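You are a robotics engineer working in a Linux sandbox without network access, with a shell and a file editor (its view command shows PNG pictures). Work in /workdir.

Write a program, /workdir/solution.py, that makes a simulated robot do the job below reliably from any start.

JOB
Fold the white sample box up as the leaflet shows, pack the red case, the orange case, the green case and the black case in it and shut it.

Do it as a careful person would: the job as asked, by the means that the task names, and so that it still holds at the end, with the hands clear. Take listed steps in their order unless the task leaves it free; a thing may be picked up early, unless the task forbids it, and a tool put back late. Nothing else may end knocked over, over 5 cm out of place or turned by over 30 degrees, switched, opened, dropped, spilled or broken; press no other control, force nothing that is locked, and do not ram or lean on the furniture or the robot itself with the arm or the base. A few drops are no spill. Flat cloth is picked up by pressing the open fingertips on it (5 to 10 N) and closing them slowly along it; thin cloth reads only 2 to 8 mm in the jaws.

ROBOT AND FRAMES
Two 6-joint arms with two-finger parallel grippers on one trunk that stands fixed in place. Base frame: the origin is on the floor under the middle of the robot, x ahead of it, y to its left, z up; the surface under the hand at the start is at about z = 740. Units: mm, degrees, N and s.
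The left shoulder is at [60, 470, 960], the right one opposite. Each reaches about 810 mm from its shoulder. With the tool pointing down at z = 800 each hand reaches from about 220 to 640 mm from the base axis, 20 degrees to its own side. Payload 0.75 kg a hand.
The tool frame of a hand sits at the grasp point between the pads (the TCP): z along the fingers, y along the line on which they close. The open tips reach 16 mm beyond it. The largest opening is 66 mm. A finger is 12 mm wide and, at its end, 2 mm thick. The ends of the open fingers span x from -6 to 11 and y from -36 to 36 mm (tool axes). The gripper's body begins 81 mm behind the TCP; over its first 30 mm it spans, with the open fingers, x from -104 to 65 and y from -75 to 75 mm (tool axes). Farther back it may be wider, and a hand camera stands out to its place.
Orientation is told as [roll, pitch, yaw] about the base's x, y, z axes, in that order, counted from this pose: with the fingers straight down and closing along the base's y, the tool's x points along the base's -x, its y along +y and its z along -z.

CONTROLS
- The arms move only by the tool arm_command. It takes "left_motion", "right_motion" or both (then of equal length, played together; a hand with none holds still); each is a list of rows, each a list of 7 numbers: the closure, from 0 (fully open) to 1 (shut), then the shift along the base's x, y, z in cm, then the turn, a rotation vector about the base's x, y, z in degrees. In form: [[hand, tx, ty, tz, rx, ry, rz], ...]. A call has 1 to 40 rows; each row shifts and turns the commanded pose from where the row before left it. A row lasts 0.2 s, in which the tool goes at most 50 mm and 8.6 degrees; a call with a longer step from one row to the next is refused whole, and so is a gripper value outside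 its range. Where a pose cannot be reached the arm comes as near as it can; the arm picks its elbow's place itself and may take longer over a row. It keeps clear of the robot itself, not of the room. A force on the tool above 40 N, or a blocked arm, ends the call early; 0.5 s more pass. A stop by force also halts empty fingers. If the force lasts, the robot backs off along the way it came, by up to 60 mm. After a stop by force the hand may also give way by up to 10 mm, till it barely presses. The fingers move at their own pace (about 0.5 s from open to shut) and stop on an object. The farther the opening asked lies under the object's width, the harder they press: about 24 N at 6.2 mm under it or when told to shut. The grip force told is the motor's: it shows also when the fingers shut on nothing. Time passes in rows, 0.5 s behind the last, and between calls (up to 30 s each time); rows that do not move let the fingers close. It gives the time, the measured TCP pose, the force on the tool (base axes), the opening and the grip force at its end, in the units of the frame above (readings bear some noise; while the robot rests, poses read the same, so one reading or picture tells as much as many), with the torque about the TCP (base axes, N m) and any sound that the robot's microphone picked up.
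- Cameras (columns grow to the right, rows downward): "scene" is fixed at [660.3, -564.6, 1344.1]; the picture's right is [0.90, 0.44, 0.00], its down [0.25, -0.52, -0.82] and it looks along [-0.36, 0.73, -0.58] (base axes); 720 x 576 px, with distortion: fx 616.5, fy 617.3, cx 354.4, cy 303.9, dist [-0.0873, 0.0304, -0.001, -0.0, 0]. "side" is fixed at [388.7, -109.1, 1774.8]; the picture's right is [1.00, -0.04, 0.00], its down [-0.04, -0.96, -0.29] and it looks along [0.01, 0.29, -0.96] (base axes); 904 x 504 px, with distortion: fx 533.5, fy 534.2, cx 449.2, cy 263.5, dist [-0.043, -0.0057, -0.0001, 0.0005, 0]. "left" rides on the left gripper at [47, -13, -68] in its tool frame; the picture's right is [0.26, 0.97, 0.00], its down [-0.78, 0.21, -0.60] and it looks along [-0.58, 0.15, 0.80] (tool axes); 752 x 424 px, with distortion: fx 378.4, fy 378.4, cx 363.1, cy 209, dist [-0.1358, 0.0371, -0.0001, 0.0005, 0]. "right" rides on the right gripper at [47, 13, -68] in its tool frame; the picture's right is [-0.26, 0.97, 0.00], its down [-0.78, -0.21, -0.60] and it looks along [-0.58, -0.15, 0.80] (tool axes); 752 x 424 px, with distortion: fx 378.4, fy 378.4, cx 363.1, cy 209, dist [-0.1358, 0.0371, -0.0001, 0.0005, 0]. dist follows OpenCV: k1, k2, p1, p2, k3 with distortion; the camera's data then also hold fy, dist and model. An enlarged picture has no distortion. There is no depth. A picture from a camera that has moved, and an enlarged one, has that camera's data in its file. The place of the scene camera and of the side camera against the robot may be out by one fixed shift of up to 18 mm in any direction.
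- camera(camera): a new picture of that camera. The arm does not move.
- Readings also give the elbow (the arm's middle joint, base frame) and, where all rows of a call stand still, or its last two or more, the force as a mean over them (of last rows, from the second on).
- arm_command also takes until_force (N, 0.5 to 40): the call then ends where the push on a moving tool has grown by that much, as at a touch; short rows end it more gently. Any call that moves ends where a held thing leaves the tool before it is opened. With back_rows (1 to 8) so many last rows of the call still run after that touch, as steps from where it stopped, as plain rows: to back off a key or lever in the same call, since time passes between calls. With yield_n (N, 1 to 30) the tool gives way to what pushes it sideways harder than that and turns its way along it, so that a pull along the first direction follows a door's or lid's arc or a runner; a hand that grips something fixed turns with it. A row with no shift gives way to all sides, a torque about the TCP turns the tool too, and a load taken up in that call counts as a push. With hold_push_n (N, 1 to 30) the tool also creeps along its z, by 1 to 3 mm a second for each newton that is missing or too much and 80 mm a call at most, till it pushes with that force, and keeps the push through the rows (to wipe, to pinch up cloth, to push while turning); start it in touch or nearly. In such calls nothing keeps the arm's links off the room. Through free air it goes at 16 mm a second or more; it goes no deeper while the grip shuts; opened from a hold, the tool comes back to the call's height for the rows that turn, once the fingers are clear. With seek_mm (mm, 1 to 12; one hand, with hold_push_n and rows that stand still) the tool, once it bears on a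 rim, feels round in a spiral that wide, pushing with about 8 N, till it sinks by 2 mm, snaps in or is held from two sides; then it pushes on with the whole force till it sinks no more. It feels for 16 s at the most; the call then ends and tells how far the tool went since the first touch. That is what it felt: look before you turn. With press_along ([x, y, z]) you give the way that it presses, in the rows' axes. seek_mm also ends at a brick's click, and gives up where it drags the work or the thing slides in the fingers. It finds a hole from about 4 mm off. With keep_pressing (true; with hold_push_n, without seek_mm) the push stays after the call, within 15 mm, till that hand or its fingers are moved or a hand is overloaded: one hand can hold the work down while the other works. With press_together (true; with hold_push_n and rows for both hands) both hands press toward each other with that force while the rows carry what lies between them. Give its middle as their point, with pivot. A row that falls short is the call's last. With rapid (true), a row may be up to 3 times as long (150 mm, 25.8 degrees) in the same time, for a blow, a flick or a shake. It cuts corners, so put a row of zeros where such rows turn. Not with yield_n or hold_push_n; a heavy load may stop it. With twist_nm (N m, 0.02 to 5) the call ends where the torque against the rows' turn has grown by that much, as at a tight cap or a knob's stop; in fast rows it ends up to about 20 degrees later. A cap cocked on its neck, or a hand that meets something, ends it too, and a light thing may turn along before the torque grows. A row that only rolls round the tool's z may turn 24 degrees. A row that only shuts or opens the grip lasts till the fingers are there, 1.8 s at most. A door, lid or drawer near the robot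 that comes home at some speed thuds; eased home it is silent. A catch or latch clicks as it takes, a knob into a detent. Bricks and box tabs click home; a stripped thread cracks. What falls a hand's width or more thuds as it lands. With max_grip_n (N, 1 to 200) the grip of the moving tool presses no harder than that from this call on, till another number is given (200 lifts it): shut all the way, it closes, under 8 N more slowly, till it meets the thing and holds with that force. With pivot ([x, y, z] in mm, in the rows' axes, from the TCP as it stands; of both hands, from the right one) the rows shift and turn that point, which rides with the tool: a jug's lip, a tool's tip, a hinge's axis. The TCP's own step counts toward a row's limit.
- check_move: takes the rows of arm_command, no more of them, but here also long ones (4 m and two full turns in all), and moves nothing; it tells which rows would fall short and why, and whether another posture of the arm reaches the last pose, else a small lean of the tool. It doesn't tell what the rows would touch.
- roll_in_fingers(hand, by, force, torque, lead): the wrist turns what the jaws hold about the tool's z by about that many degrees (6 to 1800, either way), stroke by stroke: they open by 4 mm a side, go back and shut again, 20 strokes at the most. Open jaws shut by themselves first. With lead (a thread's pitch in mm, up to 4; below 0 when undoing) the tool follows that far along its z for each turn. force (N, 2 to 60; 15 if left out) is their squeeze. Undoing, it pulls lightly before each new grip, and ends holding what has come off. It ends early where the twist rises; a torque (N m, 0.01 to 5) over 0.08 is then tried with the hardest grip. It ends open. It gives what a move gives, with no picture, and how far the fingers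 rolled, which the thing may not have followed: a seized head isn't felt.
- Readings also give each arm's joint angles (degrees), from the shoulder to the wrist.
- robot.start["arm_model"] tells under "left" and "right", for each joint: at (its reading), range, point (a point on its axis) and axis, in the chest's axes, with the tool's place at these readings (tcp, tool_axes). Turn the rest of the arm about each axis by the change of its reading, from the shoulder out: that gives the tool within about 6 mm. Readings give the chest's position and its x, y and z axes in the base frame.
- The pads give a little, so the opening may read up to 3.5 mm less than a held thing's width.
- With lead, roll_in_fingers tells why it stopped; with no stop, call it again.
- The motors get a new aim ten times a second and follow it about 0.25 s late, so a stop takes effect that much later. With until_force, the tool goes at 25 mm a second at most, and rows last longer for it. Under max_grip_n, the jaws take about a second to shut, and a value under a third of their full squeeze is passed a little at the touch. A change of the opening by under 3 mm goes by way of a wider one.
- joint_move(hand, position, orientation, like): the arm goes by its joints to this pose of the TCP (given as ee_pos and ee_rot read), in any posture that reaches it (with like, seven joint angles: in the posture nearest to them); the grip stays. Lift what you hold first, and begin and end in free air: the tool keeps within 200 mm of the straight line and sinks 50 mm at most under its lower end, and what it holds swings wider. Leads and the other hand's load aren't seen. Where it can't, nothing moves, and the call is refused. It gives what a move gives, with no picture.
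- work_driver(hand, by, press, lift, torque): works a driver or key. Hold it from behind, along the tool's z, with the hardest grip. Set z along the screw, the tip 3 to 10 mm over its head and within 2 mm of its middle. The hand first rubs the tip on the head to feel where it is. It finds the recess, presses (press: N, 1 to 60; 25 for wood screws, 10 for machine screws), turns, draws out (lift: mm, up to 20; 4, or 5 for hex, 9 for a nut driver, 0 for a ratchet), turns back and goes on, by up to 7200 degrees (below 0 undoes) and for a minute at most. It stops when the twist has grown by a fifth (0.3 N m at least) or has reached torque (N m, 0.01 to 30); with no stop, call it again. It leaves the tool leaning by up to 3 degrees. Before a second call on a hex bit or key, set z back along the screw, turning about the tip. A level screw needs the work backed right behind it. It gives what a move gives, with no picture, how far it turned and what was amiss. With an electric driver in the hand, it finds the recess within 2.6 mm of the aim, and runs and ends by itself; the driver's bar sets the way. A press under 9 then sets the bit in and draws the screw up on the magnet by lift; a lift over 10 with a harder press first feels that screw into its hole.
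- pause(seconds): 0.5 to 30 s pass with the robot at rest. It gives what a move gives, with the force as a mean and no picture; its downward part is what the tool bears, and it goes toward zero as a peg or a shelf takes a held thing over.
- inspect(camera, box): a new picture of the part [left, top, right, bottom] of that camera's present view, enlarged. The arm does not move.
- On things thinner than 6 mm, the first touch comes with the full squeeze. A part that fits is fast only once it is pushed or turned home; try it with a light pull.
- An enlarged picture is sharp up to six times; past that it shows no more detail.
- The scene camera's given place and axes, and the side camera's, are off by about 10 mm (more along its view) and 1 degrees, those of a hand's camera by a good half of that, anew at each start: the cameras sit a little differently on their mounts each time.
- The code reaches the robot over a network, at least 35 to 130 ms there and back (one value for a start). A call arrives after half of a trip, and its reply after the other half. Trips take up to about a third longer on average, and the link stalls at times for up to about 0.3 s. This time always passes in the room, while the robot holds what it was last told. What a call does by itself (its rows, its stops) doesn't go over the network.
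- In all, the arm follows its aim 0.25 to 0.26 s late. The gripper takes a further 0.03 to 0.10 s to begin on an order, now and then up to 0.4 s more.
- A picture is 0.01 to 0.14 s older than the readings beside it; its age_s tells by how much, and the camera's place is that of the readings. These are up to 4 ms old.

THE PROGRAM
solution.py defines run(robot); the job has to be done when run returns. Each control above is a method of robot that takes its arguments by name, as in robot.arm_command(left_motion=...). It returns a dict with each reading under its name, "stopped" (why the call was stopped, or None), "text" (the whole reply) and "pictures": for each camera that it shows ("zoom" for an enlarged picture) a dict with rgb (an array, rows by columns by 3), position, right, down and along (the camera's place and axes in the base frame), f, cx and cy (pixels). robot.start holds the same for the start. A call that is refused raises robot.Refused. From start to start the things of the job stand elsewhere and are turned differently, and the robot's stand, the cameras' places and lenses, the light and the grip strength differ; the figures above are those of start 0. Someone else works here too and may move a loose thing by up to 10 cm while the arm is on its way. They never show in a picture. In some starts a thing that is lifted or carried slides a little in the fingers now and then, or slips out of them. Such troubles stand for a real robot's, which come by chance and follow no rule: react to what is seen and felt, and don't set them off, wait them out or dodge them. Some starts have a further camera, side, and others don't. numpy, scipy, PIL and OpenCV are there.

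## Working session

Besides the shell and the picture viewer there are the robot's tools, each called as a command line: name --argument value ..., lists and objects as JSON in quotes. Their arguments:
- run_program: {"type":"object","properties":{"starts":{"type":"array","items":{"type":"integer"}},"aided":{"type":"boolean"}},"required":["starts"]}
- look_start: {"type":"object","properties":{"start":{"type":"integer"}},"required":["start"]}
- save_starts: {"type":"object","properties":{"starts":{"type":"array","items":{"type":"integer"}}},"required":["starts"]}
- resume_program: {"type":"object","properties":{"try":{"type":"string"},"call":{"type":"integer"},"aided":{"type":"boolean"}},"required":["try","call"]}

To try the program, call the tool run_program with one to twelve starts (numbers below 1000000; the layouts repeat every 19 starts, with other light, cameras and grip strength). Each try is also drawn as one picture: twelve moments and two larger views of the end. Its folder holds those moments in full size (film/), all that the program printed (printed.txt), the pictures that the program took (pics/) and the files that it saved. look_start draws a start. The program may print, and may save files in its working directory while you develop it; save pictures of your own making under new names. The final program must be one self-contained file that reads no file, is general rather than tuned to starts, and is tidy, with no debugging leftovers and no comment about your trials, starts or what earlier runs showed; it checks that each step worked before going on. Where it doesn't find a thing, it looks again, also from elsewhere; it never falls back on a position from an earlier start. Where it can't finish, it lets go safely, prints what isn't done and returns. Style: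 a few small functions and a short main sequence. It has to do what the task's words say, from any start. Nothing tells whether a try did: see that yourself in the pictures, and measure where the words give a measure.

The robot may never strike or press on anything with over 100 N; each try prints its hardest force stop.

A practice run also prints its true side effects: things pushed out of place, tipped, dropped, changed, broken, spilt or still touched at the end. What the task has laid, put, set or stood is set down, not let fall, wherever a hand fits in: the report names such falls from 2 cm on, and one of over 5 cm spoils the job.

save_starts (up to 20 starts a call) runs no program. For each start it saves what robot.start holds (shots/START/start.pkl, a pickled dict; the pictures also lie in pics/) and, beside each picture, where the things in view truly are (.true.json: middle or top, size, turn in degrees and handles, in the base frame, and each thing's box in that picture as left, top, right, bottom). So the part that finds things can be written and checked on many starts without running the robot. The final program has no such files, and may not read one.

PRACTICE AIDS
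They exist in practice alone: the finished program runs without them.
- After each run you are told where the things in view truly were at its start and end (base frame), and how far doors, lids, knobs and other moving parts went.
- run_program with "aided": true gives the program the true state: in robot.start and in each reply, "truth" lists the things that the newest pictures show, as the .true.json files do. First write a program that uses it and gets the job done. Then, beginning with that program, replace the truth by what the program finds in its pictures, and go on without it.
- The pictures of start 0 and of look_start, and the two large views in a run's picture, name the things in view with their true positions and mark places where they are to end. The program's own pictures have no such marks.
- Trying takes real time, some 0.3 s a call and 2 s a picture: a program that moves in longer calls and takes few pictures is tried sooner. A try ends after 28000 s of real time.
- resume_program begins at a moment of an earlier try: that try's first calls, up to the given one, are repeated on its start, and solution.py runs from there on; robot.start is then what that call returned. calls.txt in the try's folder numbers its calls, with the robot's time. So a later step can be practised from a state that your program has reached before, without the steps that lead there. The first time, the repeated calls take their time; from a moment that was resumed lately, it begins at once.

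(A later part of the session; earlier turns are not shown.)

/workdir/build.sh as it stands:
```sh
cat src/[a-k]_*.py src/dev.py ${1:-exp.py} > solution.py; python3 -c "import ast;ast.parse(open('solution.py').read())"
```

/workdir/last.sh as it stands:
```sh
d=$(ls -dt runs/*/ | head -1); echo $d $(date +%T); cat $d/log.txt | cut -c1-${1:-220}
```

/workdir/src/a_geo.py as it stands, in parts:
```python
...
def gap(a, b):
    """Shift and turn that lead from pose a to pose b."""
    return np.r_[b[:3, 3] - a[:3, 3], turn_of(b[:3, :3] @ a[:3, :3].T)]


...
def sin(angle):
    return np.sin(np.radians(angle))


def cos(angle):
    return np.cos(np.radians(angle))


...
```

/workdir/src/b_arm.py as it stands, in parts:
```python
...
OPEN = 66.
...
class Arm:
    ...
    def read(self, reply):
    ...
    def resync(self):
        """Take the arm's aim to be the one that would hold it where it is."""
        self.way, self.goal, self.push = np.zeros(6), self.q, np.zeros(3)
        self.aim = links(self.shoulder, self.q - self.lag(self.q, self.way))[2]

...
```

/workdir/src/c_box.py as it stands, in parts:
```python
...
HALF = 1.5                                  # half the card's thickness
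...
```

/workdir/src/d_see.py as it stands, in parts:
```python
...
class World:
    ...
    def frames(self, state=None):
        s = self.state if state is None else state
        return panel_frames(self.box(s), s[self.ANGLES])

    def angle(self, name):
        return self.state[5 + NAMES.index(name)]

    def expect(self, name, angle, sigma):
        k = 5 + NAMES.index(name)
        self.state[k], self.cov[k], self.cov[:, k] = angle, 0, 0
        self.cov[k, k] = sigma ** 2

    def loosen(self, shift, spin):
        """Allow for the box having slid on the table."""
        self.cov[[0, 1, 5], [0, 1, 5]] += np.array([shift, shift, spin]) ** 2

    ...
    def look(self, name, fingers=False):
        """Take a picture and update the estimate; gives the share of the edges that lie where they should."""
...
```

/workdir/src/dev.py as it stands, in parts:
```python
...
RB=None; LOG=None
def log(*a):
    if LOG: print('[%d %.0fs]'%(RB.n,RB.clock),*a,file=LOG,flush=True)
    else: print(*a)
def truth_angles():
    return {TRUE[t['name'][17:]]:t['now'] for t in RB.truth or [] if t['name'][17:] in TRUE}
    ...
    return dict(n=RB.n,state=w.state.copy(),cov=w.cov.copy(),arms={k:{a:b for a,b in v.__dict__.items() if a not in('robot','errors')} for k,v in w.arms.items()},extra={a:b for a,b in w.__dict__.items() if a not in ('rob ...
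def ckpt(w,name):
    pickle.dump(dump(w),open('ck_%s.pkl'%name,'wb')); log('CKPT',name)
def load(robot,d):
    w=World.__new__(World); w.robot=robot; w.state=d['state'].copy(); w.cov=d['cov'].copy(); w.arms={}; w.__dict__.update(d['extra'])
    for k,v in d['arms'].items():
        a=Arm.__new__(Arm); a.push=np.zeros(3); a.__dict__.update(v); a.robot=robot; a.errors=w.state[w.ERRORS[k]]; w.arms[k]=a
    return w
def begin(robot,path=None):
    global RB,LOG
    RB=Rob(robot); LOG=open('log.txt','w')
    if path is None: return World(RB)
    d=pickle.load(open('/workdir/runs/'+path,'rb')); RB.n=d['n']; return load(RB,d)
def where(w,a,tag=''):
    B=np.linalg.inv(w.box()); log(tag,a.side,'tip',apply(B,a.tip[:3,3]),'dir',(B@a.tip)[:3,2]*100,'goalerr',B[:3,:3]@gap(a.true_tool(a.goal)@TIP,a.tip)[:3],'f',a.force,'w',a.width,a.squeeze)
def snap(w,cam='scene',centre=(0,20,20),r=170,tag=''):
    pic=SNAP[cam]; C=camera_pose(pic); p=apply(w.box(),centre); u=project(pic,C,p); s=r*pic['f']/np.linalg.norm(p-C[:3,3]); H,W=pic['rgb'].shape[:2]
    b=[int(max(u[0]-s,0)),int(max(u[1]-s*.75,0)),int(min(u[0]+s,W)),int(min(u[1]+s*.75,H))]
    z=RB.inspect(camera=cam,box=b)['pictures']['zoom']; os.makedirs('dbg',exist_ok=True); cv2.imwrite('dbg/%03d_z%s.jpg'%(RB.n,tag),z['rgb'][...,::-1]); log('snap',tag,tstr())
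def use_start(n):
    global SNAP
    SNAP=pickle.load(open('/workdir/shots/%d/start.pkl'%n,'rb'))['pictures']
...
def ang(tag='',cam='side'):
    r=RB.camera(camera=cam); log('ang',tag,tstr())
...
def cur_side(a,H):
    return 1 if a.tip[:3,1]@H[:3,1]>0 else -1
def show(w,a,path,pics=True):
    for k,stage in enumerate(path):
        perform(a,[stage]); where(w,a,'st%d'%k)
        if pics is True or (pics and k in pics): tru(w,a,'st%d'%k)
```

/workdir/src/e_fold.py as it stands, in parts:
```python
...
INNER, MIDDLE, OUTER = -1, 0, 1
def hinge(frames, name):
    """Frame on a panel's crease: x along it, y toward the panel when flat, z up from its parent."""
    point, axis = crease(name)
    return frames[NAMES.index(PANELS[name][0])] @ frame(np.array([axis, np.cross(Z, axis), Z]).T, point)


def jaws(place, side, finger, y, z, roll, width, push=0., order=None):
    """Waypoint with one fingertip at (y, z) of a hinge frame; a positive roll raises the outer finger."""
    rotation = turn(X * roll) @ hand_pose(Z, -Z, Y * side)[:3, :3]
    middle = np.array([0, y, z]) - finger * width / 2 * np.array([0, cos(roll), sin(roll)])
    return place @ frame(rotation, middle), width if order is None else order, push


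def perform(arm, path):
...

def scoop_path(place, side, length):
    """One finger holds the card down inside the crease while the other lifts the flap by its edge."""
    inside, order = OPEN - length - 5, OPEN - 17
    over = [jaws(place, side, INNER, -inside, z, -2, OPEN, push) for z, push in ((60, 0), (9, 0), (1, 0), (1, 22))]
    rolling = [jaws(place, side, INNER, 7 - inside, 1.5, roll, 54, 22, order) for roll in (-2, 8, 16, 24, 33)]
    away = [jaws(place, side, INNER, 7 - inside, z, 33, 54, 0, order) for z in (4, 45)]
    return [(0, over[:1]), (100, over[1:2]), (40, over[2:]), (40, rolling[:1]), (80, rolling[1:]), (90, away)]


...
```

```bash
cd /workdir; python3 - <<'E'
s=open('src/e_fold.py').read()
s=s[:s.index('def scoop_path')]
s+='''def stroke_path(place, side, length, rest, most=45):
    """One finger holds the card down inside a crease while the other takes the flap by its edge and folds it over."""
    inside = min(OPEN - 5 - length * cos(rest) - HALF * sin(rest), length - 7)
    flat, height = rest < 8, length * sin(rest) - HALF * cos(rest) - HALF

    def at(roll, width, order=None, z=HALF, push=22.):
        return jaws(place, side, INNER, -inside, z, roll, width, push, order)

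    def touching(roll):
        lead = np.degrees(np.arcsin(min((max(height, 0) + inside * sin(roll)) / length, sin(70))))
        return lead, length * cos(lead) + inside * cos(roll) + HALF * sin(lead) - .1 * (length * sin(lead) - inside * sin(roll))

    first = -2 if flat else 0
    path = [(0, [at(first, OPEN, z=60, push=0)]), (100, [at(first, OPEN, z=9, push=0)]),
            (40, [at(first, OPEN, z=1, push=0), at(first, OPEN, z=1)])]
    if flat:
        inside, most, width = inside - 7, 33, 54
        path += [(40, [at(first, width, OPEN - 17)]), (80, [at(roll, width, OPEN - 17) for roll in (8, 16, 24, most)])]
    else:
        rolls = np.linspace(0, most, 10)
        widths = [touching(roll)[1] for roll in rolls]
        path += [(40, [at(0, widths[0], widths[0] - 3)]), (60, [at(r, w, w - 3) for r, w in zip(rolls, widths)])]
        width = widths[-1]
        if touching(most)[0] > 60:
            closing = np.arange(width - 4, 3, -4)
            path += [(40, [at(most, w + 2, w - 3) for w in closing] + [at(most, 6, 0)]), (40, [at(most, w) for w in closing[::-1][::2]])]
    opening = np.arange(width, OPEN, 8)
    return path + [(40, [at(most, w) for w in opening] + [at(most, OPEN, z=4, push=0)]), (100, [at(most - 10, OPEN, z=50, push=0)])]
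'''
open('src/e_fold.py','w').write(s)
E
cat > exp.py <<'E'
def main(robot):
    w=begin(robot,'024_start10/ck_a.pkl'); use_start(10); a=w.arms['left']
    name='side+'; w.loosen(3,1); w.expect(name,20,8); H=hinge(w.frames(),name); s=cur_side(a,H)
    w.look('left')
    for k in range(2):
        H=hinge(w.frames(),name)
        P=stroke_path(H,s,42.8,w.angle(name))
        show(w,a,P,range(3,len(P)-2)); ang()
        w.loosen(3,1); w.expect(name,truth_angles()[name],5); w.look('left')
        ckpt(w,'a%d'%k)
E
sh build.sh
```

```text
(no output)
```

resume_program --try "024_start10" --call 29 --aided true

```text
start 10: the program ran to its end; ended at 61 s after 20 calls; force stops 1, the hardest at 45 N; side effects: sample box right side is still touched; picture: runs/027_start10/film.png
truly, at the start (base frame, mm): white sample box middle [362.0, 224.0, 741.0], turned 41.0 degrees; case middle [480.0, -24.0, 748.0], turned -53.0 degrees; white sample box inside top [361.0, 225.0, 743.0], turned 41.0 degrees; case middle [525.0, -98.0, 748.0], turned -70.0 degrees; case middle [630.0, -169.0, 748.0], turned 17.0 degrees; case middle [606.0, 70.0, 748.0], turned 88.0 degrees; white sample box right side middle [444.0, 295.0, 741.0], turned to 0.0 degrees (shut 90.0, open 0.0); white sample box right front ear middle [505.0, 225.0, 741.0], turned to -0.0 degrees (shut 90.0, open 0.0); white sample box right back ear middle [385.0, 363.0, 741.0], turned to 0.0 degrees (shut 90.0, open 0.0); white sample box front wall middle [422.0, 155.0, 741.0], turned to -0.0 degrees (shut 90.0, open 0.0); white sample box wall top middle [438.0, 137.0, 741.0], turned to -0.0 degrees (shut 90.0, open 0.0); box leaflet middle [622.0, 428.0, 873.0], turned -49.0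 degrees; white sample box back wall middle [303.0, 293.0, 741.0], turned to -0.0 degrees (shut 90.0, open 0.0); white sample box inner wall middle [454.0, 118.0, 741.0], turned to 0.0 degrees (shut 90.0, open 0.0); white sample box right lid wing middle [319.0, 424.0, 741.0], turned to 0.0 degrees (shut 90.0, open 0.0); white sample box left side middle [281.0, 153.0, 741.0], turned to 0.0 degrees (shut 90.0, open 0.0)
truly, at the end (base frame, mm): white sample box middle [361.0, 224.0, 741.0], turned 42.0 degrees; case middle [480.0, -24.0, 748.0], turned -53.0 degrees; white sample box inside top [359.0, 225.0, 743.0], turned 42.0 degrees; case middle [525.0, -98.0, 748.0], turned -70.0 degrees; case middle [630.0, -169.0, 748.0], turned 17.0 degrees; case middle [606.0, 70.0, 748.0], turned 88.0 degrees; white sample box right side middle [413.0, 271.0, 756.0], turned to 137.5 degrees (shut 90.0, open 0.0); white sample box right front ear middle [477.0, 204.0, 758.0], turned to -7.1 degrees (shut 90.0, open 0.0); white sample box front wall middle [421.0, 156.0, 742.0], turned to 0.1 degrees (shut 90.0, open 0.0); white sample box back wall middle [300.0, 292.0, 742.0], turned to 0.1 degrees (shut 90.0, open 0.0); white sample box wall top middle [438.0, 138.0, 742.0], turned to 0.0 degrees (shut 90.0, open 0.0); white sample box inner wall middle [454.0, 120.0, 742.0], turned to -0.0 degrees (shut 90.0, open 0.0); white sample box left side middle [280.0, 152.0, 742.0], turned to 0.2 degrees (shut 90.0, open 0.0); white sample box right lid wing middle [314.0, 423.0, 742.0], turned to 0.0 degrees (shut 90.0, open 0.0); white sample box left front ear middle [342.0, 83.0, 742.0], turned to 0.1 degrees (shut 90.0, open 0.0); white sample box lid middle [243.0,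 355.0, 742.0], turned to -0.1 degrees (shut 90.0, open 0.0)
truly, parts that move: white sample box right side turns from 90 (shut) to 0 (open) degrees: 0 at the start, 0 to 137.6 on the way, 137.5 at the end; white sample box right front ear turns from 90 (shut) to 0 (open) degrees: -0 at the start, -7.3 to -0 on the way, -7.1 at the end; white sample box right back ear turns from 90 (shut) to 0 (open) degrees: 0 at the start, 0 to 0.3 on the way, 0.3 at the end; white sample box front wall turns from 90 (shut) to 0 (open) degrees: -0 at the start, -0 to 0.3 on the way, 0.1 at the end; white sample box wall top turns from 90 (shut) to 0 (open) degrees: -0 at the start, -0 to -0 on the way, 0 at the end; white sample box back wall turns from 90 (shut) to 0 (open) degrees: -0 at the start, -0 to 0.2 on the way, 0.1 at the end; white sample box inner wall turns from 90 (shut) to 0 (open) degrees: 0 at the start, 0 to 0 on the way, -0 at the end; white sample box right lid wing turns from 90 (shut) to 0 (open) degrees: 0 at the start, 0 to 0 on the way, 0 at the end
```

```bash
cd /workdir; sh last.sh
```

```text
runs/027_start10/ 18:12:37
[30 0s] look left 0.90/133 [363.8 220.5  41.5] s+=22 | T(362 223 741 y41 t0) s+=22
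[31 36s] st0 left tip [99.5  1.  58.3] dir [   0.3    0.8 -100. ] goalerr [ 0.6  1.  -1.7] f [-0.8 -0.4 -7.3] w 65.9 0.1
[32 37s] st1 left tip [100.2  -2.6   9.4] dir [  -0.3    0.1 -100. ] goalerr [ 1.3 -2.6  0.4] f [ 2.  -1.8  4.3] w 65.9 0.0
[33 38s] st2 left tip [99.8 -1.7  1. ] dir [  -0.3   -0.8 -100. ] goalerr [ 1.  -1.7  0. ] f [ 5.3 -2.4 20.8] w 65.8 0.0
[34 40s] st3 left tip [97.7 -2.   0.8] dir [  -0.5   -0.8 -100. ] goalerr [ 1.5 -2.  -0.7] f [13.7 -1.5 20.6] w 58.8 3.6
[35 40s] pic st3 T(363 224 741 y41 t0) s+=22
[36 44s] st4 left tip [82.7 -0.3 17.9] dir [ 69.2   0.1 -72.2] goalerr [ 0.1 -0.3 -0.3] f [ 0.6  8.5 23.6] w 44.6 0.0
[37 44s] pic st4 T(362 223 741 y41 t0) s+=86
[38 46s] st5 left tip [90.7 -0.9 28.7] dir [ 71.2   0.3 -70.2] goalerr [ 1.5 -0.9  1.4] f [ 5.2 -6.6 -9.9] w 66.0 0.1
[39 48s] st6 left tip [93.   0.1 69.5] dir [ 57.3   0.2 -81.9] goalerr [0.1 0.1 0.6] f [ 1.6 -2.4 -7. ] w 66.0 0.0
[40 48s] ang  T(362 224 741 y41 t0) s+=42
[41 48s] look left 0.90/132 [363.5 221.   41.9] s+=41 | T(362 224 741 y41 t0) s+=42
[41 48s] CKPT a0
[42 51s] st0 left tip [91.9 -1.2 60.1] dir [   0.3   -0.6 -100. ] goalerr [ 0.2 -1.2  0.1] f [-1.1 -1.1 -6.9] w 66.0 0.0
[43 52s] st1 left tip [93.3 -3.7 11.9] dir [  -0.1   -1.3 -100. ] goalerr [ 1.7 -3.7  2.9] f [ 2.9 -1.1  6.2] w 66.0 0.1
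[44 53s] st2 left tip [92.4 -0.5  1. ] dir [  -0.3   -0.4 -100. ] goalerr [ 0.8 -0.5 -0. ] f [ 4.1 -2.3 22.5] w 65.8 0.2
[45 54s] st3 left tip [89.4 -0.4  0.9] dir [  -0.2   -0.1 -100. ] goalerr [ 0.5 -0.4 -0.6] f [ 8.9 -0.2 23.1] w 57.7 1.0
[46 54s] pic st3 T(363 224 741 y41 t0) s+=42
[47 59s] st4 left tip [69.6  1.2 12.7] dir [ 69.3   0.5 -72.1] goalerr [-1.   1.2 -0.7] f [ 1.2  8.9 24.8] w 30.2 0.1
[48 59s] pic st4 T(361 224 741 y42 t0) s+=117
[49 61s]    !! stops so far: 1, the hardest at 45 N
stopped in row 8 (left hand): the force on the tool passed its limit at 45 N (the readings are from after the stop); the commanded pose is now the measured one
[49 61s] Traceback (most recent call last):
  File "solution.py", line 701, in run
    try: main(robot)
         ~~~~^^^^^^^
  File "solution.py", line 746, in main
    show(w,a,P,range(3,len(P)-2)); ang()
    ~~~~^^^^^^^^^^^^^^^^^^^^^^^^^
  File "solution.py", line 737, in show
    perform(a,[stage]); where(w,a,'st%d'%k)
    ~~~~~~~^^^^^^^^^^^
  File "solution.py", line 603, in perform
    arm.follow(poses, widths, speed, -np.outer(pushes, Z), free=speed >= 100)
    ~~~~~~~~~~^^^^^^^^^^^^^^^^^^^^^^^^^^^^^^^^^^^^^^^^^^^^^^^^^^^^^^^^^^^^^^^
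  File "solution.py", line 242, in follow
    return self.run(path, grips, pushes, free and not np.any(pushes), **options)
           ~~~~~~~~^^^^^^^^^^^^^^^^^^^^^^^^^^^^^^^^^^^^^^^^^^^^^^^^^^^^^^^^^^^^^
  File "solution.py", line 248, in run
    reply = self.send(self.rows_for(path, grips, pushes), **options)
  File "solution.py", line 225, in send
    raise Failed(f"the {self.side} arm was stopped: {reply['stopped']}")
<run_path>.Failed: the left arm was stopped: stopped in row 8 (left hand): the force on the tool passed its limit at 45 N (the readings are from after the stop); the commanded pose is now the measured one
```

```bash
cd /workdir; cat > exp.py <<'E'
def main(robot):
    w=begin(robot,'027_start10/ck_a0.pkl'); use_start(10); a=w.arms['left']
    name='side+'; H=hinge(w.frames(),name); s=cur_side(a,H)
    P=stroke_path(H,s,42.8,w.angle(name)); d=min(61-42.8*cos(w.angle(name))-1.5*sin(w.angle(name)),35.8)
    at=lambda roll,wd,order=None,z=1.5,push=18: jaws(H,s,INNER,-d,z,roll,wd,push,order)
    show(w,a,P[:5],False)
    for wd in (26,22,18,14,10):
        perform(a,[(40,[at(45,wd,wd-3)])]); where(w,a); ang('w%d'%wd)
        if a.force[2]>30: break
    snap(w,'scene',(70,0,20),100)
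    RB.pause(seconds=30); ang('held')
    perform(a,[(40,[at(45,x) for x in (22,30,38,46,54,62)]+[at(45,66,z=4,push=0)]),P[-1]]); ang('free'); RB.pause(seconds=10); ang('late')
    w.loosen(3,1); w.expect(name,truth_angles()[name],5); w.look('left')
    ckpt(w,'a')
E
sh build.sh
```

```text
(no output)
```

resume_program --try "027_start10" --call 41 --aided true

```text
start 10: the program ran to its end; ended at 109 s after 24 calls; force stops 0; side effects: none; picture: runs/028_start10/film.png
truly, at the start (base frame, mm): white sample box middle [362.0, 224.0, 741.0], turned 41.0 degrees; case middle [480.0, -24.0, 748.0], turned -53.0 degrees; white sample box inside top [361.0, 225.0, 743.0], turned 41.0 degrees; case middle [525.0, -98.0, 748.0], turned -70.0 degrees; case middle [630.0, -169.0, 748.0], turned 17.0 degrees; case middle [606.0, 70.0, 748.0], turned 88.0 degrees; white sample box right side middle [444.0, 295.0, 741.0], turned to 0.0 degrees (shut 90.0, open 0.0); white sample box right front ear middle [505.0, 225.0, 741.0], turned to -0.0 degrees (shut 90.0, open 0.0); white sample box right back ear middle [385.0, 363.0, 741.0], turned to 0.0 degrees (shut 90.0, open 0.0); white sample box front wall middle [422.0, 155.0, 741.0], turned to -0.0 degrees (shut 90.0, open 0.0); white sample box wall top middle [438.0, 137.0, 741.0], turned to -0.0 degrees (shut 90.0, open 0.0); box leaflet middle [622.0, 428.0, 873.0], turned -49.0 degrees; white sample box back wall middle [303.0, 293.0, 741.0], turned to -0.0 degrees (shut 90.0, open 0.0); white sample box inner wall middle [454.0, 118.0, 741.0], turned to 0.0 degrees (shut 90.0, open 0.0); white sample box right lid wing middle [319.0, 424.0, 741.0], turned to 0.0 degrees (shut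 90.0, open 0.0); white sample box left side middle [281.0, 153.0, 741.0], turned to 0.0 degrees (shut 90.0, open 0.0)
truly, at the end (base frame, mm): white sample box middle [343.0, 205.0, 741.0], turned 41.0 degrees; case middle [480.0, -24.0, 748.0], turned -53.0 degrees; white sample box inside top [342.0, 206.0, 743.0], turned 41.0 degrees; case middle [525.0, -98.0, 748.0], turned -70.0 degrees; case middle [630.0, -169.0, 748.0], turned 17.0 degrees; case middle [606.0, 70.0, 748.0], turned 88.0 degrees; white sample box right side middle [421.0, 272.0, 756.0], turned to 41.4 degrees (shut 90.0, open 0.0); white sample box right front ear middle [481.0, 201.0, 756.0], turned to -0.0 degrees (shut 90.0, open 0.0); white sample box right back ear middle [362.0, 340.0, 756.0], turned to 0.2 degrees (shut 90.0, open 0.0); white sample box front wall middle [402.0, 136.0, 742.0], turned to 0.3 degrees (shut 90.0, open 0.0); white sample box wall top middle [418.0, 117.0, 742.0], turned to 0.0 degrees (shut 90.0, open 0.0); white sample box back wall middle [284.0, 274.0, 742.0], turned to 0.0 degrees (shut 90.0, open 0.0); white sample box inner wall middle [434.0, 98.0, 742.0], turned to -0.0 degrees (shut 90.0, open 0.0); white sample box right lid wing middle [301.0, 405.0, 742.0], turned to 0.2 degrees (shut 90.0, open 0.0); box leaflet middle [622.0, 428.0, 873.0], turned -49.0 degrees; white sample box left side middle [260.0, 134.0, 742.0], turned to 0.3 degrees (shut 90.0, open 0.0)
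truly, parts that move: white sample box right side turns from 90 (shut) to 0 (open) degrees: 0 at the start, 0 to 83.4 on the way, 41.4 at the end; white sample box right front ear turns from 90 (shut) to 0 (open) degrees: -0 at the start, -0 to -0 on the way, -0 at the end; white sample box right back ear turns from 90 (shut) to 0 (open) degrees: 0 at the start, 0 to 0.3 on the way, 0.2 at the end; white sample box front wall turns from 90 (shut) to 0 (open) degrees: -0 at the start, -0 to 0.3 on the way, 0.3 at the end; white sample box wall top turns from 90 (shut) to 0 (open) degrees: -0 at the start, -0 to -0 on the way, 0 at the end; white sample box back wall turns from 90 (shut) to 0 (open) degrees: -0 at the start, -0 to 0.2 on the way, 0 at the end; white sample box inner wall turns from 90 (shut) to 0 (open) degrees: 0 at the start, 0 to 0 on the way, -0 at the end; white sample box right lid wing turns from 90 (shut) to 0 (open) degrees: 0 at the start, 0 to 0.2 on the way, 0.2 at the end
```

```bash
cd /workdir; sh last.sh
```

```text
runs/028_start10/ 18:15:59
[42 49s] st0 left tip [103.1 -17.7  89.3] dir [  0.7  -6.4 -99.8] goalerr [ 11.4 -17.7  29.3] f [-5.3  2.1 -3.9] w 65.9 0.0
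[43 51s] st1 left tip [102.1 -17.4  34.9] dir [ -0.2  -5.2 -99.9] goalerr [ 10.5 -17.4  25.9] f [ 2.9 -0.3  5.7] w 65.9 0.1
[44 52s] st2 left tip [96.8 -5.8  4.5] dir [  -1.7   -1.5 -100. ] goalerr [ 5.1 -5.8  3.5] f [ 2.8 -1.3  4.3] w 65.9 0.0
[45 53s] st3 left tip [92.2 -7.   3.8] dir [  -1.7   -1.4 -100. ] goalerr [ 3.3 -7.   2.3] f [ 2.7 -0.4  3.1] w 57.0 0.4
[46 58s] st4 left tip [71.2 -5.3 17.6] dir [ 67.5  -2.2 -73.7] goalerr [ 0.7 -5.3  4.2] f [-2.8  6.3 12.6] w 34.4 4.6
[47 59s]  left tip [70.8 -4.9 20.1] dir [ 68.8  -2.  -72.6] goalerr [ 2.9 -4.9  9.4] f [-8.8 10.3 18.4] w 29.8 19.2
[48 59s] ang w26 T(338 205 741 y40 t0) s+=66
[49 60s]  left tip [70.5 -5.3 21.1] dir [ 68.9  -1.7 -72.5] goalerr [ 4.  -5.4 11.8] f [-12.   13.5  23.7] w 28.1 26.5
[50 60s] ang w22 T(338 205 741 y40 t0) s+=68
[51 61s]  left tip [70.5 -5.6 21.2] dir [ 69.   -1.7 -72.3] goalerr [ 5.5 -5.6 13.3] f [-9.7 11.6 24.6] w 27.8 25.8
[52 61s] ang w18 T(338 205 741 y40 t0) s+=68
[53 62s]  left tip [70.4 -5.8 21.4] dir [ 69.   -1.7 -72.3] goalerr [ 6.8 -5.8 14.9] f [-9.7 15.6 25.5] w 27.3 25.7
[54 62s] ang w14 T(338 205 741 y40 t0) s+=69
[55 63s]  left tip [70.1 -6.7 21.3] dir [ 69.4  -2.2 -72. ] goalerr [ 7.9 -6.7 16.3] f [-4.6  9.2 27.3] w 27.6 24.8
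[56 63s] ang w10 T(339 204 741 y40 t0) s+=69
[57 63s] snap  T(339 204 741 y40 t0) s+=69
[59 94s] ang held T(340 201 741 y40 t0) s+=70
[62 98s] ang free T(343 205 741 y41 t0) s+=41
[64 109s] ang late T(343 205 741 y41 t0) s+=41
[65 109s] look left 0.03/118 [369.7 226.9  43.6] s+=41 | T(343 205 741 y41 t0) s+=41
[65 109s] CKPT a
```

```bash
cd /workdir; sed -n '25,60p' runs/027_start10/calls.txt | tr '\n' ';'; echo; sed -n '36,50p' runs/028_start10/calls.txt | tr '\n' ';'; head -3 runs/028_start10/calls.txt; cat runs/028_start10/printed.txt | head
```

```text
25 28.6 s inspect;26 30.7 s arm_command;27 30.8 s inspect;28 32.6 s arm_command;29 32.7 s camera;30 32.9 s camera;31 35.8 s arm_command;32 37.0 s arm_command;33 38.5 s arm_command;34 39.9 s arm_command;35 40.0 s camera;36 44.5 s arm_command;37 44.6 s camera;38 46.5 s arm_command;39 47.7 s arm_command;40 47.9 s camera;41 48.0 s camera;42 50.6 s arm_command;43 51.8 s arm_command;44 53.2 s arm_command;45 54.1 s arm_command;46 54.2 s camera;47 58.8 s arm_command;48 58.9 s camera;49 61.2 s arm_command;
36 44.1 s arm_command;37 44.2 s camera;38 46.1 s arm_command;39 47.3 s arm_command;40 47.4 s camera;41 47.6 s camera;42 49.4 s arm_command;43 50.7 s arm_command;44 52.2 s arm_command;45 53.0 s arm_command;46 57.6 s arm_command;47 58.9 s arm_command;48 59.0 s camera;49 59.9 s arm_command;50 60.0 s camera;1 2.1 s arm_command
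2 2.2 s camera
3 5.9 s arm_command
```

```bash
cd /workdir; paste runs/027_start10/calls.txt runs/028_start10/calls.txt | head -42 | awk '{printf "%s:%s/%s%s ", $1,$2,$6,substr($4,1,1)}'; echo; cat runs/028_start10/printed.txt; ls runs/028_start10/pics | head -30 | tr '\n' ' '
```

```text
1:2.1/2.1a 2:2.2/2.2c 3:5.9/5.9a 4:6.0/6.0c 5:11.8/11.8a 6:11.9/11.9c 7:15.2/15.2a 8:15.1/15.1c 9:16.6/16.6a 10:17.8/17.8a 11:19.4/19.4a 12:20.8/20.8a 13:20.9/20.9i 14:21.9/21.9a 15:22.1/22.1i 16:23.3/23.3a 17:23.4/23.4i 18:24.4/24.4a 19:24.5/24.5i 20:25.6/25.6a 21:25.7/25.7i 22:26.9/26.9a 23:27.0/27.0i 24:28.5/28.5a 25:28.6/28.6i 26:30.7/30.7a 27:30.8/30.8i 28:32.6/32.6a 29:32.7/32.7c 30:32.9/32.9c 31:35.8/35.8a 32:37.0/37.0a 33:38.5/38.5a 34:39.9/39.3a 35:40.0/39.4c 36:44.5/44.1a 37:44.6/44.2c 38:46.5/46.1a 39:47.7/47.3a 40:47.9/47.4c 41:48.0/47.6c 42:50.6/49.4a 
053_left.json 053_left.png 062_side.json 062_side.png 064_side.json 064_side.png 066_side.json 066_side.png 068_side.json 068_side.png 071_side.json 071_side.png 072_zoom.json 072_zoom.png 075_side.json 075_side.png 078_side.json 078_side.png 081_side.json 081_side.png 082_left.json 082_left.png 
```

```bash
cd /workdir; python3 - <<'E'
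s=open('src/dev.py').read()
s=s.replace("a.errors=w.state[w.ERRORS[k]]; w.arms[k]=a\n","a.errors=w.state[w.ERRORS[k]]; w.arms[k]=a\n        old=a.reading\n        if k+'_ee_pos' in robot.start:\n            a.read(robot.start)\n            if np.linalg.norm(gap(old,a.reading)[:3])>3: log('RESYNC',k,gap(old,a.reading)); a.resync()\n")
s=s.replace("""def ckpt(w,name):
""","""def ckpt(w,name):
    RB.pause(seconds=.5)
""")
open('src/dev.py','w').write(s)
s=open('src/e_fold.py').read()
s=s.replace("z=HALF, push=22.)","z=HALF, push=22. if flat else 16.)")
open('src/e_fold.py','w').write(s)
E
cat > exp.py <<'E'
def main(robot):
    w=begin(robot,'027_start10/ck_a0.pkl'); use_start(10); a=w.arms['left']
    r=RB.pause(seconds=.5); old=a.reading; a.read(r); log(gap(old,a.reading)); a.resync()
    name='side+'; w.loosen(3,1); w.expect(name,42,5); w.look('left'); H=hinge(w.frames(),name); s=cur_side(a,H)
    P=stroke_path(H,s,42.8,w.angle(name)); d=min(61-42.8*cos(w.angle(name))-1.5*sin(w.angle(name)),35.8)
    at=lambda roll,wd,order=None,z=1.5,push=14: jaws(H,s,INNER,-d,z,roll,wd,push,order)
    show(w,a,P[:5],False)
    for wd in (26,22,18,14,10):
        perform(a,[(40,[at(45,wd,wd-3)])]); where(w,a); ang('w%d'%wd)
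        if a.force[2]>28: break
    snap(w,'scene',(70,0,20),100)
    RB.pause(seconds=30); ang('held')
    perform(a,[(40,[at(45,x) for x in (22,30,38,46,54,62)]+[at(45,66,z=4,push=0)]),P[-1]]); ang('free'); RB.pause(seconds=10); ang('late')
    w.loosen(3,1); w.expect(name,truth_angles()[name],5); w.look('left')
    ckpt(w,'a')
E
sh build.sh
```

```text
(no output)
```

resume_program --try "027_start10" --call 41 --aided true

```text
start 10: the program ran to its end; ended at 112 s after 27 calls; force stops 0; side effects: none; picture: runs/029_start10/film.png
truly, at the start (base frame, mm): white sample box middle [362.0, 224.0, 741.0], turned 41.0 degrees; case middle [480.0, -24.0, 748.0], turned -53.0 degrees; white sample box inside top [361.0, 225.0, 743.0], turned 41.0 degrees; case middle [525.0, -98.0, 748.0], turned -70.0 degrees; case middle [630.0, -169.0, 748.0], turned 17.0 degrees; case middle [606.0, 70.0, 748.0], turned 88.0 degrees; white sample box right side middle [444.0, 295.0, 741.0], turned to 0.0 degrees (shut 90.0, open 0.0); white sample box right front ear middle [505.0, 225.0, 741.0], turned to -0.0 degrees (shut 90.0, open 0.0); white sample box right back ear middle [385.0, 363.0, 741.0], turned to 0.0 degrees (shut 90.0, open 0.0); white sample box front wall middle [422.0, 155.0, 741.0], turned to -0.0 degrees (shut 90.0, open 0.0); white sample box wall top middle [438.0, 137.0, 741.0], turned to -0.0 degrees (shut 90.0, open 0.0); box leaflet middle [622.0, 428.0, 873.0], turned -49.0 degrees; white sample box back wall middle [303.0, 293.0, 741.0], turned to -0.0 degrees (shut 90.0, open 0.0); white sample box inner wall middle [454.0, 118.0, 741.0], turned to 0.0 degrees (shut 90.0, open 0.0); white sample box right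 lid wing middle [319.0, 424.0, 741.0], turned to 0.0 degrees (shut 90.0, open 0.0); white sample box left side middle [281.0, 153.0, 741.0], turned to 0.0 degrees (shut 90.0, open 0.0)
truly, at the end (base frame, mm): white sample box middle [358.0, 220.0, 741.0], turned 42.0 degrees; case middle [480.0, -24.0, 748.0], turned -53.0 degrees; white sample box inside top [357.0, 221.0, 743.0], turned 42.0 degrees; case middle [525.0, -98.0, 748.0], turned -70.0 degrees; case middle [630.0, -169.0, 748.0], turned 17.0 degrees; case middle [606.0, 70.0, 748.0], turned 88.0 degrees; white sample box right side middle [424.0, 279.0, 763.0], turned to 84.1 degrees (shut 90.0, open 0.0); white sample box right front ear middle [486.0, 210.0, 763.0], turned to 0.4 degrees (shut 90.0, open 0.0); white sample box right back ear middle [364.0, 346.0, 763.0], turned to 0.4 degrees (shut 90.0, open 0.0); white sample box front wall middle [418.0, 152.0, 742.0], turned to 0.1 degrees (shut 90.0, open 0.0); white sample box back wall middle [298.0, 288.0, 742.0], turned to 0.0 degrees (shut 90.0, open 0.0); white sample box wall top middle [435.0, 134.0, 742.0], turned to -0.0 degrees (shut 90.0, open 0.0); white sample box inner wall middle [451.0, 115.0, 742.0], turned to -0.0 degrees (shut 90.0, open 0.0); white sample box right lid wing middle [312.0, 419.0, 742.0], turned to 0.0 degrees (shut 90.0, open 0.0); white sample box left side middle [277.0, 148.0, 742.0], turned to 0.2 degrees (shut 90.0, open 0.0); white sample box lid middle [241.0, 351.0, 742.0], turned to -0.0 degrees (shut 90.0, open 0.0)
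truly, parts that move: white sample box right side turns from 90 (shut) to 0 (open) degrees: 0 at the start, 0 to 140.9 on the way, 84.1 at the end; white sample box right front ear turns from 90 (shut) to 0 (open) degrees: -0 at the start, -10 to 0.4 on the way, 0.4 at the end; white sample box right back ear turns from 90 (shut) to 0 (open) degrees: 0 at the start, -10.3 to 0.4 on the way, 0.4 at the end; white sample box front wall turns from 90 (shut) to 0 (open) degrees: -0 at the start, -0 to 0.3 on the way, 0.1 at the end; white sample box wall top turns from 90 (shut) to 0 (open) degrees: -0 at the start, -0 to -0 on the way, -0 at the end; white sample box back wall turns from 90 (shut) to 0 (open) degrees: -0 at the start, -0 to 0.1 on the way, 0 at the end; white sample box inner wall turns from 90 (shut) to 0 (open) degrees: 0 at the start, 0 to 0 on the way, -0 at the end; white sample box right lid wing turns from 90 (shut) to 0 (open) degrees: 0 at the start, 0 to 0 on the way, 0 at the end
```

```bash
cd /workdir; sh last.sh
```

```text
runs/029_start10/ 18:19:09
[41 0s] RESYNC left [14.8 -3.  20.9 -2.4 -1.4 -0. ]
[42 49s] [ 0.3 -0.3  0.5 -0.1 -0.1 -0. ]
[43 49s] look left 0.90/97 [366.5 222.6  41.9] s+=41 | T(364 225 742 y41 t0) s+=41
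[44 51s] st0 left tip [94.3 -4.5 67.7] dir [  -0.   -2. -100.] goalerr [ 2.4 -4.5  7.7] f [-12.9   6.3   0.7] w 65.9 0.0
[45 53s] st1 left tip [94.2 -5.2 16.5] dir [  -0.7   -1.8 -100. ] goalerr [ 2.3 -5.2  7.5] f [ 2.9 -0.7  4.4] w 65.9 0.0
[46 54s] st2 left tip [92.   0.9  0.5] dir [  -1.2   -0.4 -100. ] goalerr [ 0.1  0.9 -0.5] f [ 7.3 -3.1 16.8] w 65.9 0.1
[47 55s] st3 left tip [89.4  0.9  0.8] dir [  -0.5   -0.1 -100. ] goalerr [ 0.2  0.9 -0.7] f [ 7.8  0.9 14.8] w 58.0 1.1
[48 60s] st4 left tip [70.4  3.3 12.7] dir [ 69.2   0.2 -72.1] goalerr [-0.3  3.3 -0.7] f [-0.4  8.  16.6] w 31.0 0.1
[49 60s]  left tip [68.5  4.2 10.2] dir [ 69.5   0.6 -71.9] goalerr [ 0.4  4.2 -0.5] f [-0.9  7.3 15.2] w 22.2 0.1
[50 60s] ang w26 T(359 223 741 y42 t0) s+=120
[51 62s]  left tip [67.4  5.   8.2] dir [ 69.6   0.6 -71.8] goalerr [ 0.7  5.  -1.1] f [-1.2  6.2 14.9] w 16.8 0.1
[52 62s] ang w22 T(359 223 741 y42 t0) s+=123
[53 62s]  left tip [66.8  5.5  6.8] dir [ 69.7   1.1 -71.7] goalerr [ 1.5  5.5 -1. ] f [-1.1  6.8 15.2] w 12.8 1.7
[54 62s] ang w18 T(359 223 741 y42 t0) s+=134
[55 64s]  left tip [66.9  5.5  6.6] dir [ 70.2   0.9 -71.2] goalerr [3.1 5.5 0.1] f [ 0.   8.8 17.1] w 11.5 5.9
[56 64s] ang w14 T(359 223 741 y42 t0) s+=136 fe+=-3 be+=-3
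[57 64s]  left tip [67.4  5.5  7.6] dir [ 70.6   1.1 -70.8] goalerr [5.  5.5 2.6] f [-3.7 14.9 21.1] w 7.5 8.2
[58 64s] ang w10 T(359 223 741 y42 t0) s+=136 fe+=-5 be+=-5
[59 64s] snap  T(359 223 741 y42 t0) s+=136 fe+=-5 be+=-5
[61 95s] ang held T(358 221 741 y42 t0) s+=141 fe+=-10 be+=-10
[64 99s] ang free T(358 220 741 y42 t0) s+=84
[66 110s] ang late T(358 220 741 y42 t0) s+=84
[67 110s] look left 0.74/115 [360.3 218.4  41.8] s+=85 | T(358 220 741 y42 t0) s+=84
[68 112s] CKPT a
```

```bash
cd /workdir; cat > exp.py <<'E'
def main(robot):
    w=begin(robot,'027_start10/ck_a0.pkl'); use_start(10); a=w.arms['left']
    name='side+'; w.loosen(3,1); w.expect(name,42,5); w.look('left'); H=hinge(w.frames(),name); s=cur_side(a,H)
    P=stroke_path(H,s,42.8,w.angle(name)); d=min(61-42.8*cos(w.angle(name))-1.5*sin(w.angle(name)),35.8)
    at=lambda roll,wd,order=None,z=1.5,push=14: jaws(H,s,INNER,-d,z,roll,wd,push,order)
    show(w,a,P[:3],False)
    for t in (0,0,5,10,20,30,60,120):
        perform(a,[(60,[at(0,x) for x in (58,50,42,34)]+[at(0,31)])]); t0=time.time()
        for k in range(int(np.ceil(t/30))): RB.pause(seconds=min(t,30))
        ang('held %d real %.0f'%(t,time.time()-t0))
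        perform(a,[(60,[at(0,x) for x in (42,50,58,66)])]); ang('free')
    RB.pause(seconds=30); ang('late')
E
sh build.sh
```

```text
(no output)
```

resume_program --try "027_start10" --call 41 --aided true

```text
start 10: the program ran to its end; ended at 361 s after 48 calls; force stops 0; side effects: sample box is still touched; picture: runs/030_start10/film.png
truly, at the start (base frame, mm): white sample box middle [362.0, 224.0, 741.0], turned 41.0 degrees; case middle [480.0, -24.0, 748.0], turned -53.0 degrees; white sample box inside top [361.0, 225.0, 743.0], turned 41.0 degrees; case middle [525.0, -98.0, 748.0], turned -70.0 degrees; case middle [630.0, -169.0, 748.0], turned 17.0 degrees; case middle [606.0, 70.0, 748.0], turned 88.0 degrees; white sample box right side middle [444.0, 295.0, 741.0], turned to 0.0 degrees (shut 90.0, open 0.0); white sample box right front ear middle [505.0, 225.0, 741.0], turned to -0.0 degrees (shut 90.0, open 0.0); white sample box right back ear middle [385.0, 363.0, 741.0], turned to 0.0 degrees (shut 90.0, open 0.0); white sample box front wall middle [422.0, 155.0, 741.0], turned to -0.0 degrees (shut 90.0, open 0.0); white sample box wall top middle [438.0, 137.0, 741.0], turned to -0.0 degrees (shut 90.0, open 0.0); box leaflet middle [622.0, 428.0, 873.0], turned -49.0 degrees; white sample box back wall middle [303.0, 293.0, 741.0], turned to -0.0 degrees (shut 90.0, open 0.0); white sample box inner wall middle [454.0, 118.0, 741.0], turned to 0.0 degrees (shut 90.0, open 0.0); white sample box right lid wing middle [319.0, 424.0, 741.0], turned to 0.0 degrees (shut 90.0, open 0.0); white sample box left side middle [281.0, 153.0, 741.0], turned to 0.0 degrees (shut 90.0, open 0.0)
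truly, at the end (base frame, mm): white sample box middle [342.0, 208.0, 741.0], turned 42.0 degrees; case middle [480.0, -24.0, 748.0], turned -53.0 degrees; white sample box inside top [341.0, 210.0, 743.0], turned 42.0 degrees; case middle [525.0, -98.0, 748.0], turned -70.0 degrees; case middle [630.0, -169.0, 748.0], turned 17.0 degrees; case middle [606.0, 70.0, 748.0], turned 88.0 degrees; white sample box right side middle [418.0, 277.0, 756.0], turned to 41.3 degrees (shut 90.0, open 0.0); white sample box right front ear middle [480.0, 208.0, 756.0], turned to -0.1 degrees (shut 90.0, open 0.0); white sample box right back ear middle [357.0, 344.0, 756.0], turned to 0.2 degrees (shut 90.0, open 0.0); white sample box front wall middle [403.0, 141.0, 742.0], turned to 0.0 degrees (shut 90.0, open 0.0); white sample box back wall middle [281.0, 276.0, 741.0], turned to 0.1 degrees (shut 90.0, open 0.0); white sample box wall top middle [419.0, 123.0, 742.0], turned to -0.0 degrees (shut 90.0, open 0.0); white sample box inner wall middle [436.0, 104.0, 742.0], turned to -0.0 degrees (shut 90.0, open 0.0); white sample box right lid wing middle [294.0, 407.0, 742.0], turned to 0.2 degrees (shut 90.0, open 0.0); white sample box lid middle [223.0, 339.0, 742.0], turned to -0.1 degrees (shut 90.0, open 0.0); white sample box left side middle [261.0, 136.0, 742.0], turned to 0.2 degrees (shut 90.0, open 0.0)
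truly, parts that move: white sample box right side turns from 90 (shut) to 0 (open) degrees: 0 at the start, 0 to 70.6 on the way, 41.3 at the end; white sample box right front ear turns from 90 (shut) to 0 (open) degrees: -0 at the start, -0.1 to -0 on the way, -0.1 at the end; white sample box right back ear turns from 90 (shut) to 0 (open) degrees: 0 at the start, 0 to 0.3 on the way, 0.2 at the end; white sample box front wall turns from 90 (shut) to 0 (open) degrees: -0 at the start, -0 to 0.7 on the way, 0 at the end; white sample box wall top turns from 90 (shut) to 0 (open) degrees: -0 at the start, -0 to -0 on the way, -0 at the end; white sample box back wall turns from 90 (shut) to 0 (open) degrees: -0 at the start, -0 to 0.2 on the way, 0.1 at the end; white sample box inner wall turns from 90 (shut) to 0 (open) degrees: 0 at the start, 0 to 0 on the way, -0 at the end; white sample box right lid wing turns from 90 (shut) to 0 (open) degrees: 0 at the start, 0 to 0.2 on the way, 0.2 at the end
```

```bash
cd /workdir; sh last.sh
```

```text
runs/030_start10/ 18:29:40
[41 0s] RESYNC left [14.8 -3.  20.9 -2.4 -1.4 -0. ]
[42 0s] look left 0.89/99 [366.5 222.6  41.9] s+=41 | T(364 225 742 y41 t0) s+=41
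[43 50s] st0 left tip [94.7 -4.9 68.4] dir [   0.1   -2.  -100. ] goalerr [ 2.8 -4.9  8.4] f [-13.7   6.1   1.6] w 65.9 0.1
[44 52s] st1 left tip [94.1 -5.4 17. ] dir [  -0.5   -1.8 -100. ] goalerr [ 2.3 -5.4  8. ] f [ 2.1 -1.3  4.4] w 65.9 0.0
[45 53s] st2 left tip [91.4  0.9  0.5] dir [  -1.5   -0.5 -100. ] goalerr [-0.5  0.8 -0.4] f [ 8.  -2.2 16.2] w 65.8 0.0
[47 54s] ang held 0 real 0 T(363 222 741 y42 t0) s+=71
[49 56s] ang free T(352 217 741 y42 t0) s+=41
[51 58s] ang held 0 real 0 T(356 220 741 y42 t0) s+=62
[53 59s] ang free T(348 214 741 y42 t0) s+=41
[56 67s] ang held 5 real 8 T(354 217 741 y42 t0) s+=56
[58 68s] ang free T(345 210 741 y42 t0) s+=41
[61 81s] ang held 10 real 15 T(352 214 741 y42 t0) s+=53
[63 82s] ang free T(343 210 741 y42 t0) s+=41
[66 105s] ang held 20 real 34 T(350 213 741 y43 t0) s+=50
[68 106s] ang free T(342 208 741 y42 t0) s+=41
[71 139s] ang held 30 real 47 T(350 211 741 y43 t0) s+=50
[73 140s] ang free T(342 209 741 y42 t0) s+=41
[77 203s] ang held 60 real 99 T(348 209 741 y43 t0) s+=47
[79 205s] ang free T(340 206 741 y42 t0) s+=41
[85 329s] ang held 120 real 192 T(347 207 741 y43 t0) s+=46
[87 330s] ang free T(340 207 741 y42 t0) s+=41
[89 361s] ang late T(342 208 741 y42 t0) s+=41
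```

```bash
cd /workdir; cat > exp.py <<'E'
def main(robot):
    w=begin(robot,'027_start10/ck_a0.pkl'); use_start(10); a=w.arms['left']
    name='side+'; w.loosen(3,1); w.expect(name,42,5); w.look('left'); H=hinge(w.frames(),name); s=cur_side(a,H)
    P=stroke_path(H,s,42.8,w.angle(name)); d=min(61-42.8*cos(w.angle(name))-1.5*sin(w.angle(name)),35.8)
    at=lambda roll,wd,order=None,z=1.5,push=17: jaws(H,s,INNER,-d,z,roll,wd,push,order)
    show(w,a,P[:5],False)
    for t in (0,4,10,30,60):
        t0=time.time(); ang('first')
        for k in range(int(np.ceil(t/30))): RB.pause(seconds=min(t,30))
        if t: ang('held %d real %.0f'%(t,time.time()-t0))
        perform(a,[(60,[at(45,x) for x in (39,47,55,62,66)])]); ang('free')
        if t<60: perform(a,[(60,[at(45,x) for x in (58,50,44,38)]+[at(45,31,28)])])
E
sh build.sh
```

```text
(no output)
```

resume_program --try "027_start10" --call 41 --aided true

```text
start 10: the program ran to its end; ended at 182 s after 34 calls; force stops 0; side effects: sample box is still touched; picture: runs/031_start10/film.png
truly, at the start (base frame, mm): white sample box middle [362.0, 224.0, 741.0], turned 41.0 degrees; case middle [480.0, -24.0, 748.0], turned -53.0 degrees; white sample box inside top [361.0, 225.0, 743.0], turned 41.0 degrees; case middle [525.0, -98.0, 748.0], turned -70.0 degrees; case middle [630.0, -169.0, 748.0], turned 17.0 degrees; case middle [606.0, 70.0, 748.0], turned 88.0 degrees; white sample box right side middle [444.0, 295.0, 741.0], turned to 0.0 degrees (shut 90.0, open 0.0); white sample box right front ear middle [505.0, 225.0, 741.0], turned to -0.0 degrees (shut 90.0, open 0.0); white sample box right back ear middle [385.0, 363.0, 741.0], turned to 0.0 degrees (shut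 90.0, open 0.0); white sample box front wall middle [422.0, 155.0, 741.0], turned to -0.0 degrees (shut 90.0, open 0.0); white sample box wall top middle [438.0, 137.0, 741.0], turned to -0.0 degrees (shut 90.0, open 0.0); box leaflet middle [622.0, 428.0, 873.0], turned -49.0 degrees; white sample box back wall middle [303.0, 293.0, 741.0], turned to -0.0 degrees (shut 90.0, open 0.0); white sample box inner wall middle [454.0, 118.0, 741.0], turned to 0.0 degrees (shut 90.0, open 0.0); white sample box right lid wing middle [319.0, 424.0, 741.0], turned to 0.0 degrees (shut 90.0, open 0.0); white sample box left side middle [281.0, 153.0, 741.0], turned to 0.0 degrees (shut 90.0, open 0.0)
truly, at the end (base frame, mm): white sample box middle [356.0, 219.0, 741.0], turned 43.0 degrees; case middle [480.0, -24.0, 748.0], turned -53.0 degrees; white sample box inside top [355.0, 220.0, 743.0], turned 43.0 degrees; case middle [525.0, -98.0, 748.0], turned -70.0 degrees; case middle [630.0, -169.0, 748.0], turned 17.0 degrees; case middle [606.0, 70.0, 748.0], turned 88.0 degrees; white sample box right side middle [428.0, 287.0, 759.0], turned to 56.0 degrees (shut 90.0, open 0.0); white sample box right front ear middle [492.0, 219.0, 759.0], turned to -0.0 degrees (shut 90.0, open 0.0); white sample box right back ear middle [366.0, 352.0, 759.0], turned to 0.2 degrees (shut 90.0, open 0.0); white sample box front wall middle [418.0, 153.0, 742.0], turned to 0.2 degrees (shut 90.0, open 0.0); white sample box back wall middle [294.0, 285.0, 742.0], turned to 0.2 degrees (shut 90.0, open 0.0); white sample box wall top middle [435.0, 135.0, 742.0], turned to -0.0 degrees (shut 90.0, open 0.0); white sample box inner wall middle [452.0, 117.0, 742.0], turned to -0.0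 degrees (shut 90.0, open 0.0); white sample box right lid wing middle [305.0, 417.0, 742.0], turned to 0.1 degrees (shut 90.0, open 0.0); white sample box left side middle [277.0, 145.0, 742.0], turned to 0.3 degrees (shut 90.0, open 0.0); white sample box lid middle [235.0, 348.0, 742.0], turned to -0.1 degrees (shut 90.0, open 0.0)
truly, parts that move: white sample box right side turns from 90 (shut) to 0 (open) degrees: 0 at the start, 0 to 111.9 on the way, 56 at the end; white sample box right front ear turns from 90 (shut) to 0 (open) degrees: -0 at the start, -0 to -0 on the way, -0 at the end; white sample box right back ear turns from 90 (shut) to 0 (open) degrees: 0 at the start, 0 to 0.3 on the way, 0.2 at the end; white sample box front wall turns from 90 (shut) to 0 (open) degrees: -0 at the start, -0 to 0.3 on the way, 0.2 at the end; white sample box wall top turns from 90 (shut) to 0 (open) degrees: -0 at the start, -0 to -0 on the way, -0 at the end; white sample box back wall turns from 90 (shut) to 0 (open) degrees: -0 at the start, -0 to 0.2 on the way, 0.2 at the end; white sample box inner wall turns from 90 (shut) to 0 (open) degrees: 0 at the start, 0 to 0 on the way, -0 at the end; white sample box right lid wing turns from 90 (shut) to 0 (open) degrees: 0 at the start, 0 to 0.1 on the way, 0.1 at the end
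```

```bash
cd /workdir; sh last.sh
```

```text
runs/031_start10/ 18:34:20
[41 0s] RESYNC left [14.8 -3.  20.9 -2.4 -1.4 -0. ]
[42 0s] look left 0.89/99 [366.5 222.6  41.9] s+=41 | T(364 225 742 y41 t0) s+=41
[43 50s] st0 left tip [93.8 -4.4 68.2] dir [   0.1   -2.  -100. ] goalerr [ 1.9 -4.4  8.2] f [-13.4   5.8   2.4] w 65.9 0.1
[44 51s] st1 left tip [94.4 -5.5 16.6] dir [  -0.5   -1.7 -100. ] goalerr [ 2.5 -5.5  7.6] f [ 2.  -1.5  4.4] w 65.9 0.0
[45 53s] st2 left tip [91.9  0.6  0.5] dir [  -1.5   -0.5 -100. ] goalerr [-0.   0.6 -0.5] f [ 5.  -1.2 15. ] w 65.8 0.0
[46 54s] st3 left tip [89.6  0.4  0.3] dir [  -1.2   -0.6 -100. ] goalerr [ 0.5  0.4 -1.1] f [14.1 -2.  15.2] w 58.0 0.3
[47 58s] st4 left tip [70.   2.8 12.9] dir [ 69.   -0.  -72.4] goalerr [-0.8  2.8 -0.4] f [ 0.2  6.9 16.7] w 31.0 0.1
[48 58s] ang first T(360 224 741 y42 t0) s+=112
[50 60s] ang free T(360 224 741 y42 t0) s+=56
[52 62s] ang first T(361 226 741 y43 t0) s+=56
[54 66s] ang held 4 real 9 T(360 226 741 y43 t0) s+=56
[56 68s] ang free T(360 225 741 y42 t0) s+=56
[58 70s] ang first T(359 225 741 y43 t0) s+=56
[60 81s] ang held 10 real 17 T(359 225 741 y43 t0) s+=56
[62 83s] ang free T(359 224 741 y43 t0) s+=56
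[64 84s] ang first T(358 224 741 y43 t0) s+=56
[66 115s] ang held 30 real 43 T(358 222 741 y43 t0) s+=56
[68 117s] ang free T(358 222 741 y43 t0) s+=56
[70 119s] ang first T(357 221 741 y43 t0) s+=56
[73 180s] ang held 60 real 63 T(356 219 741 y43 t0) s+=56
[75 182s] ang free T(356 219 741 y43 t0) s+=56
```

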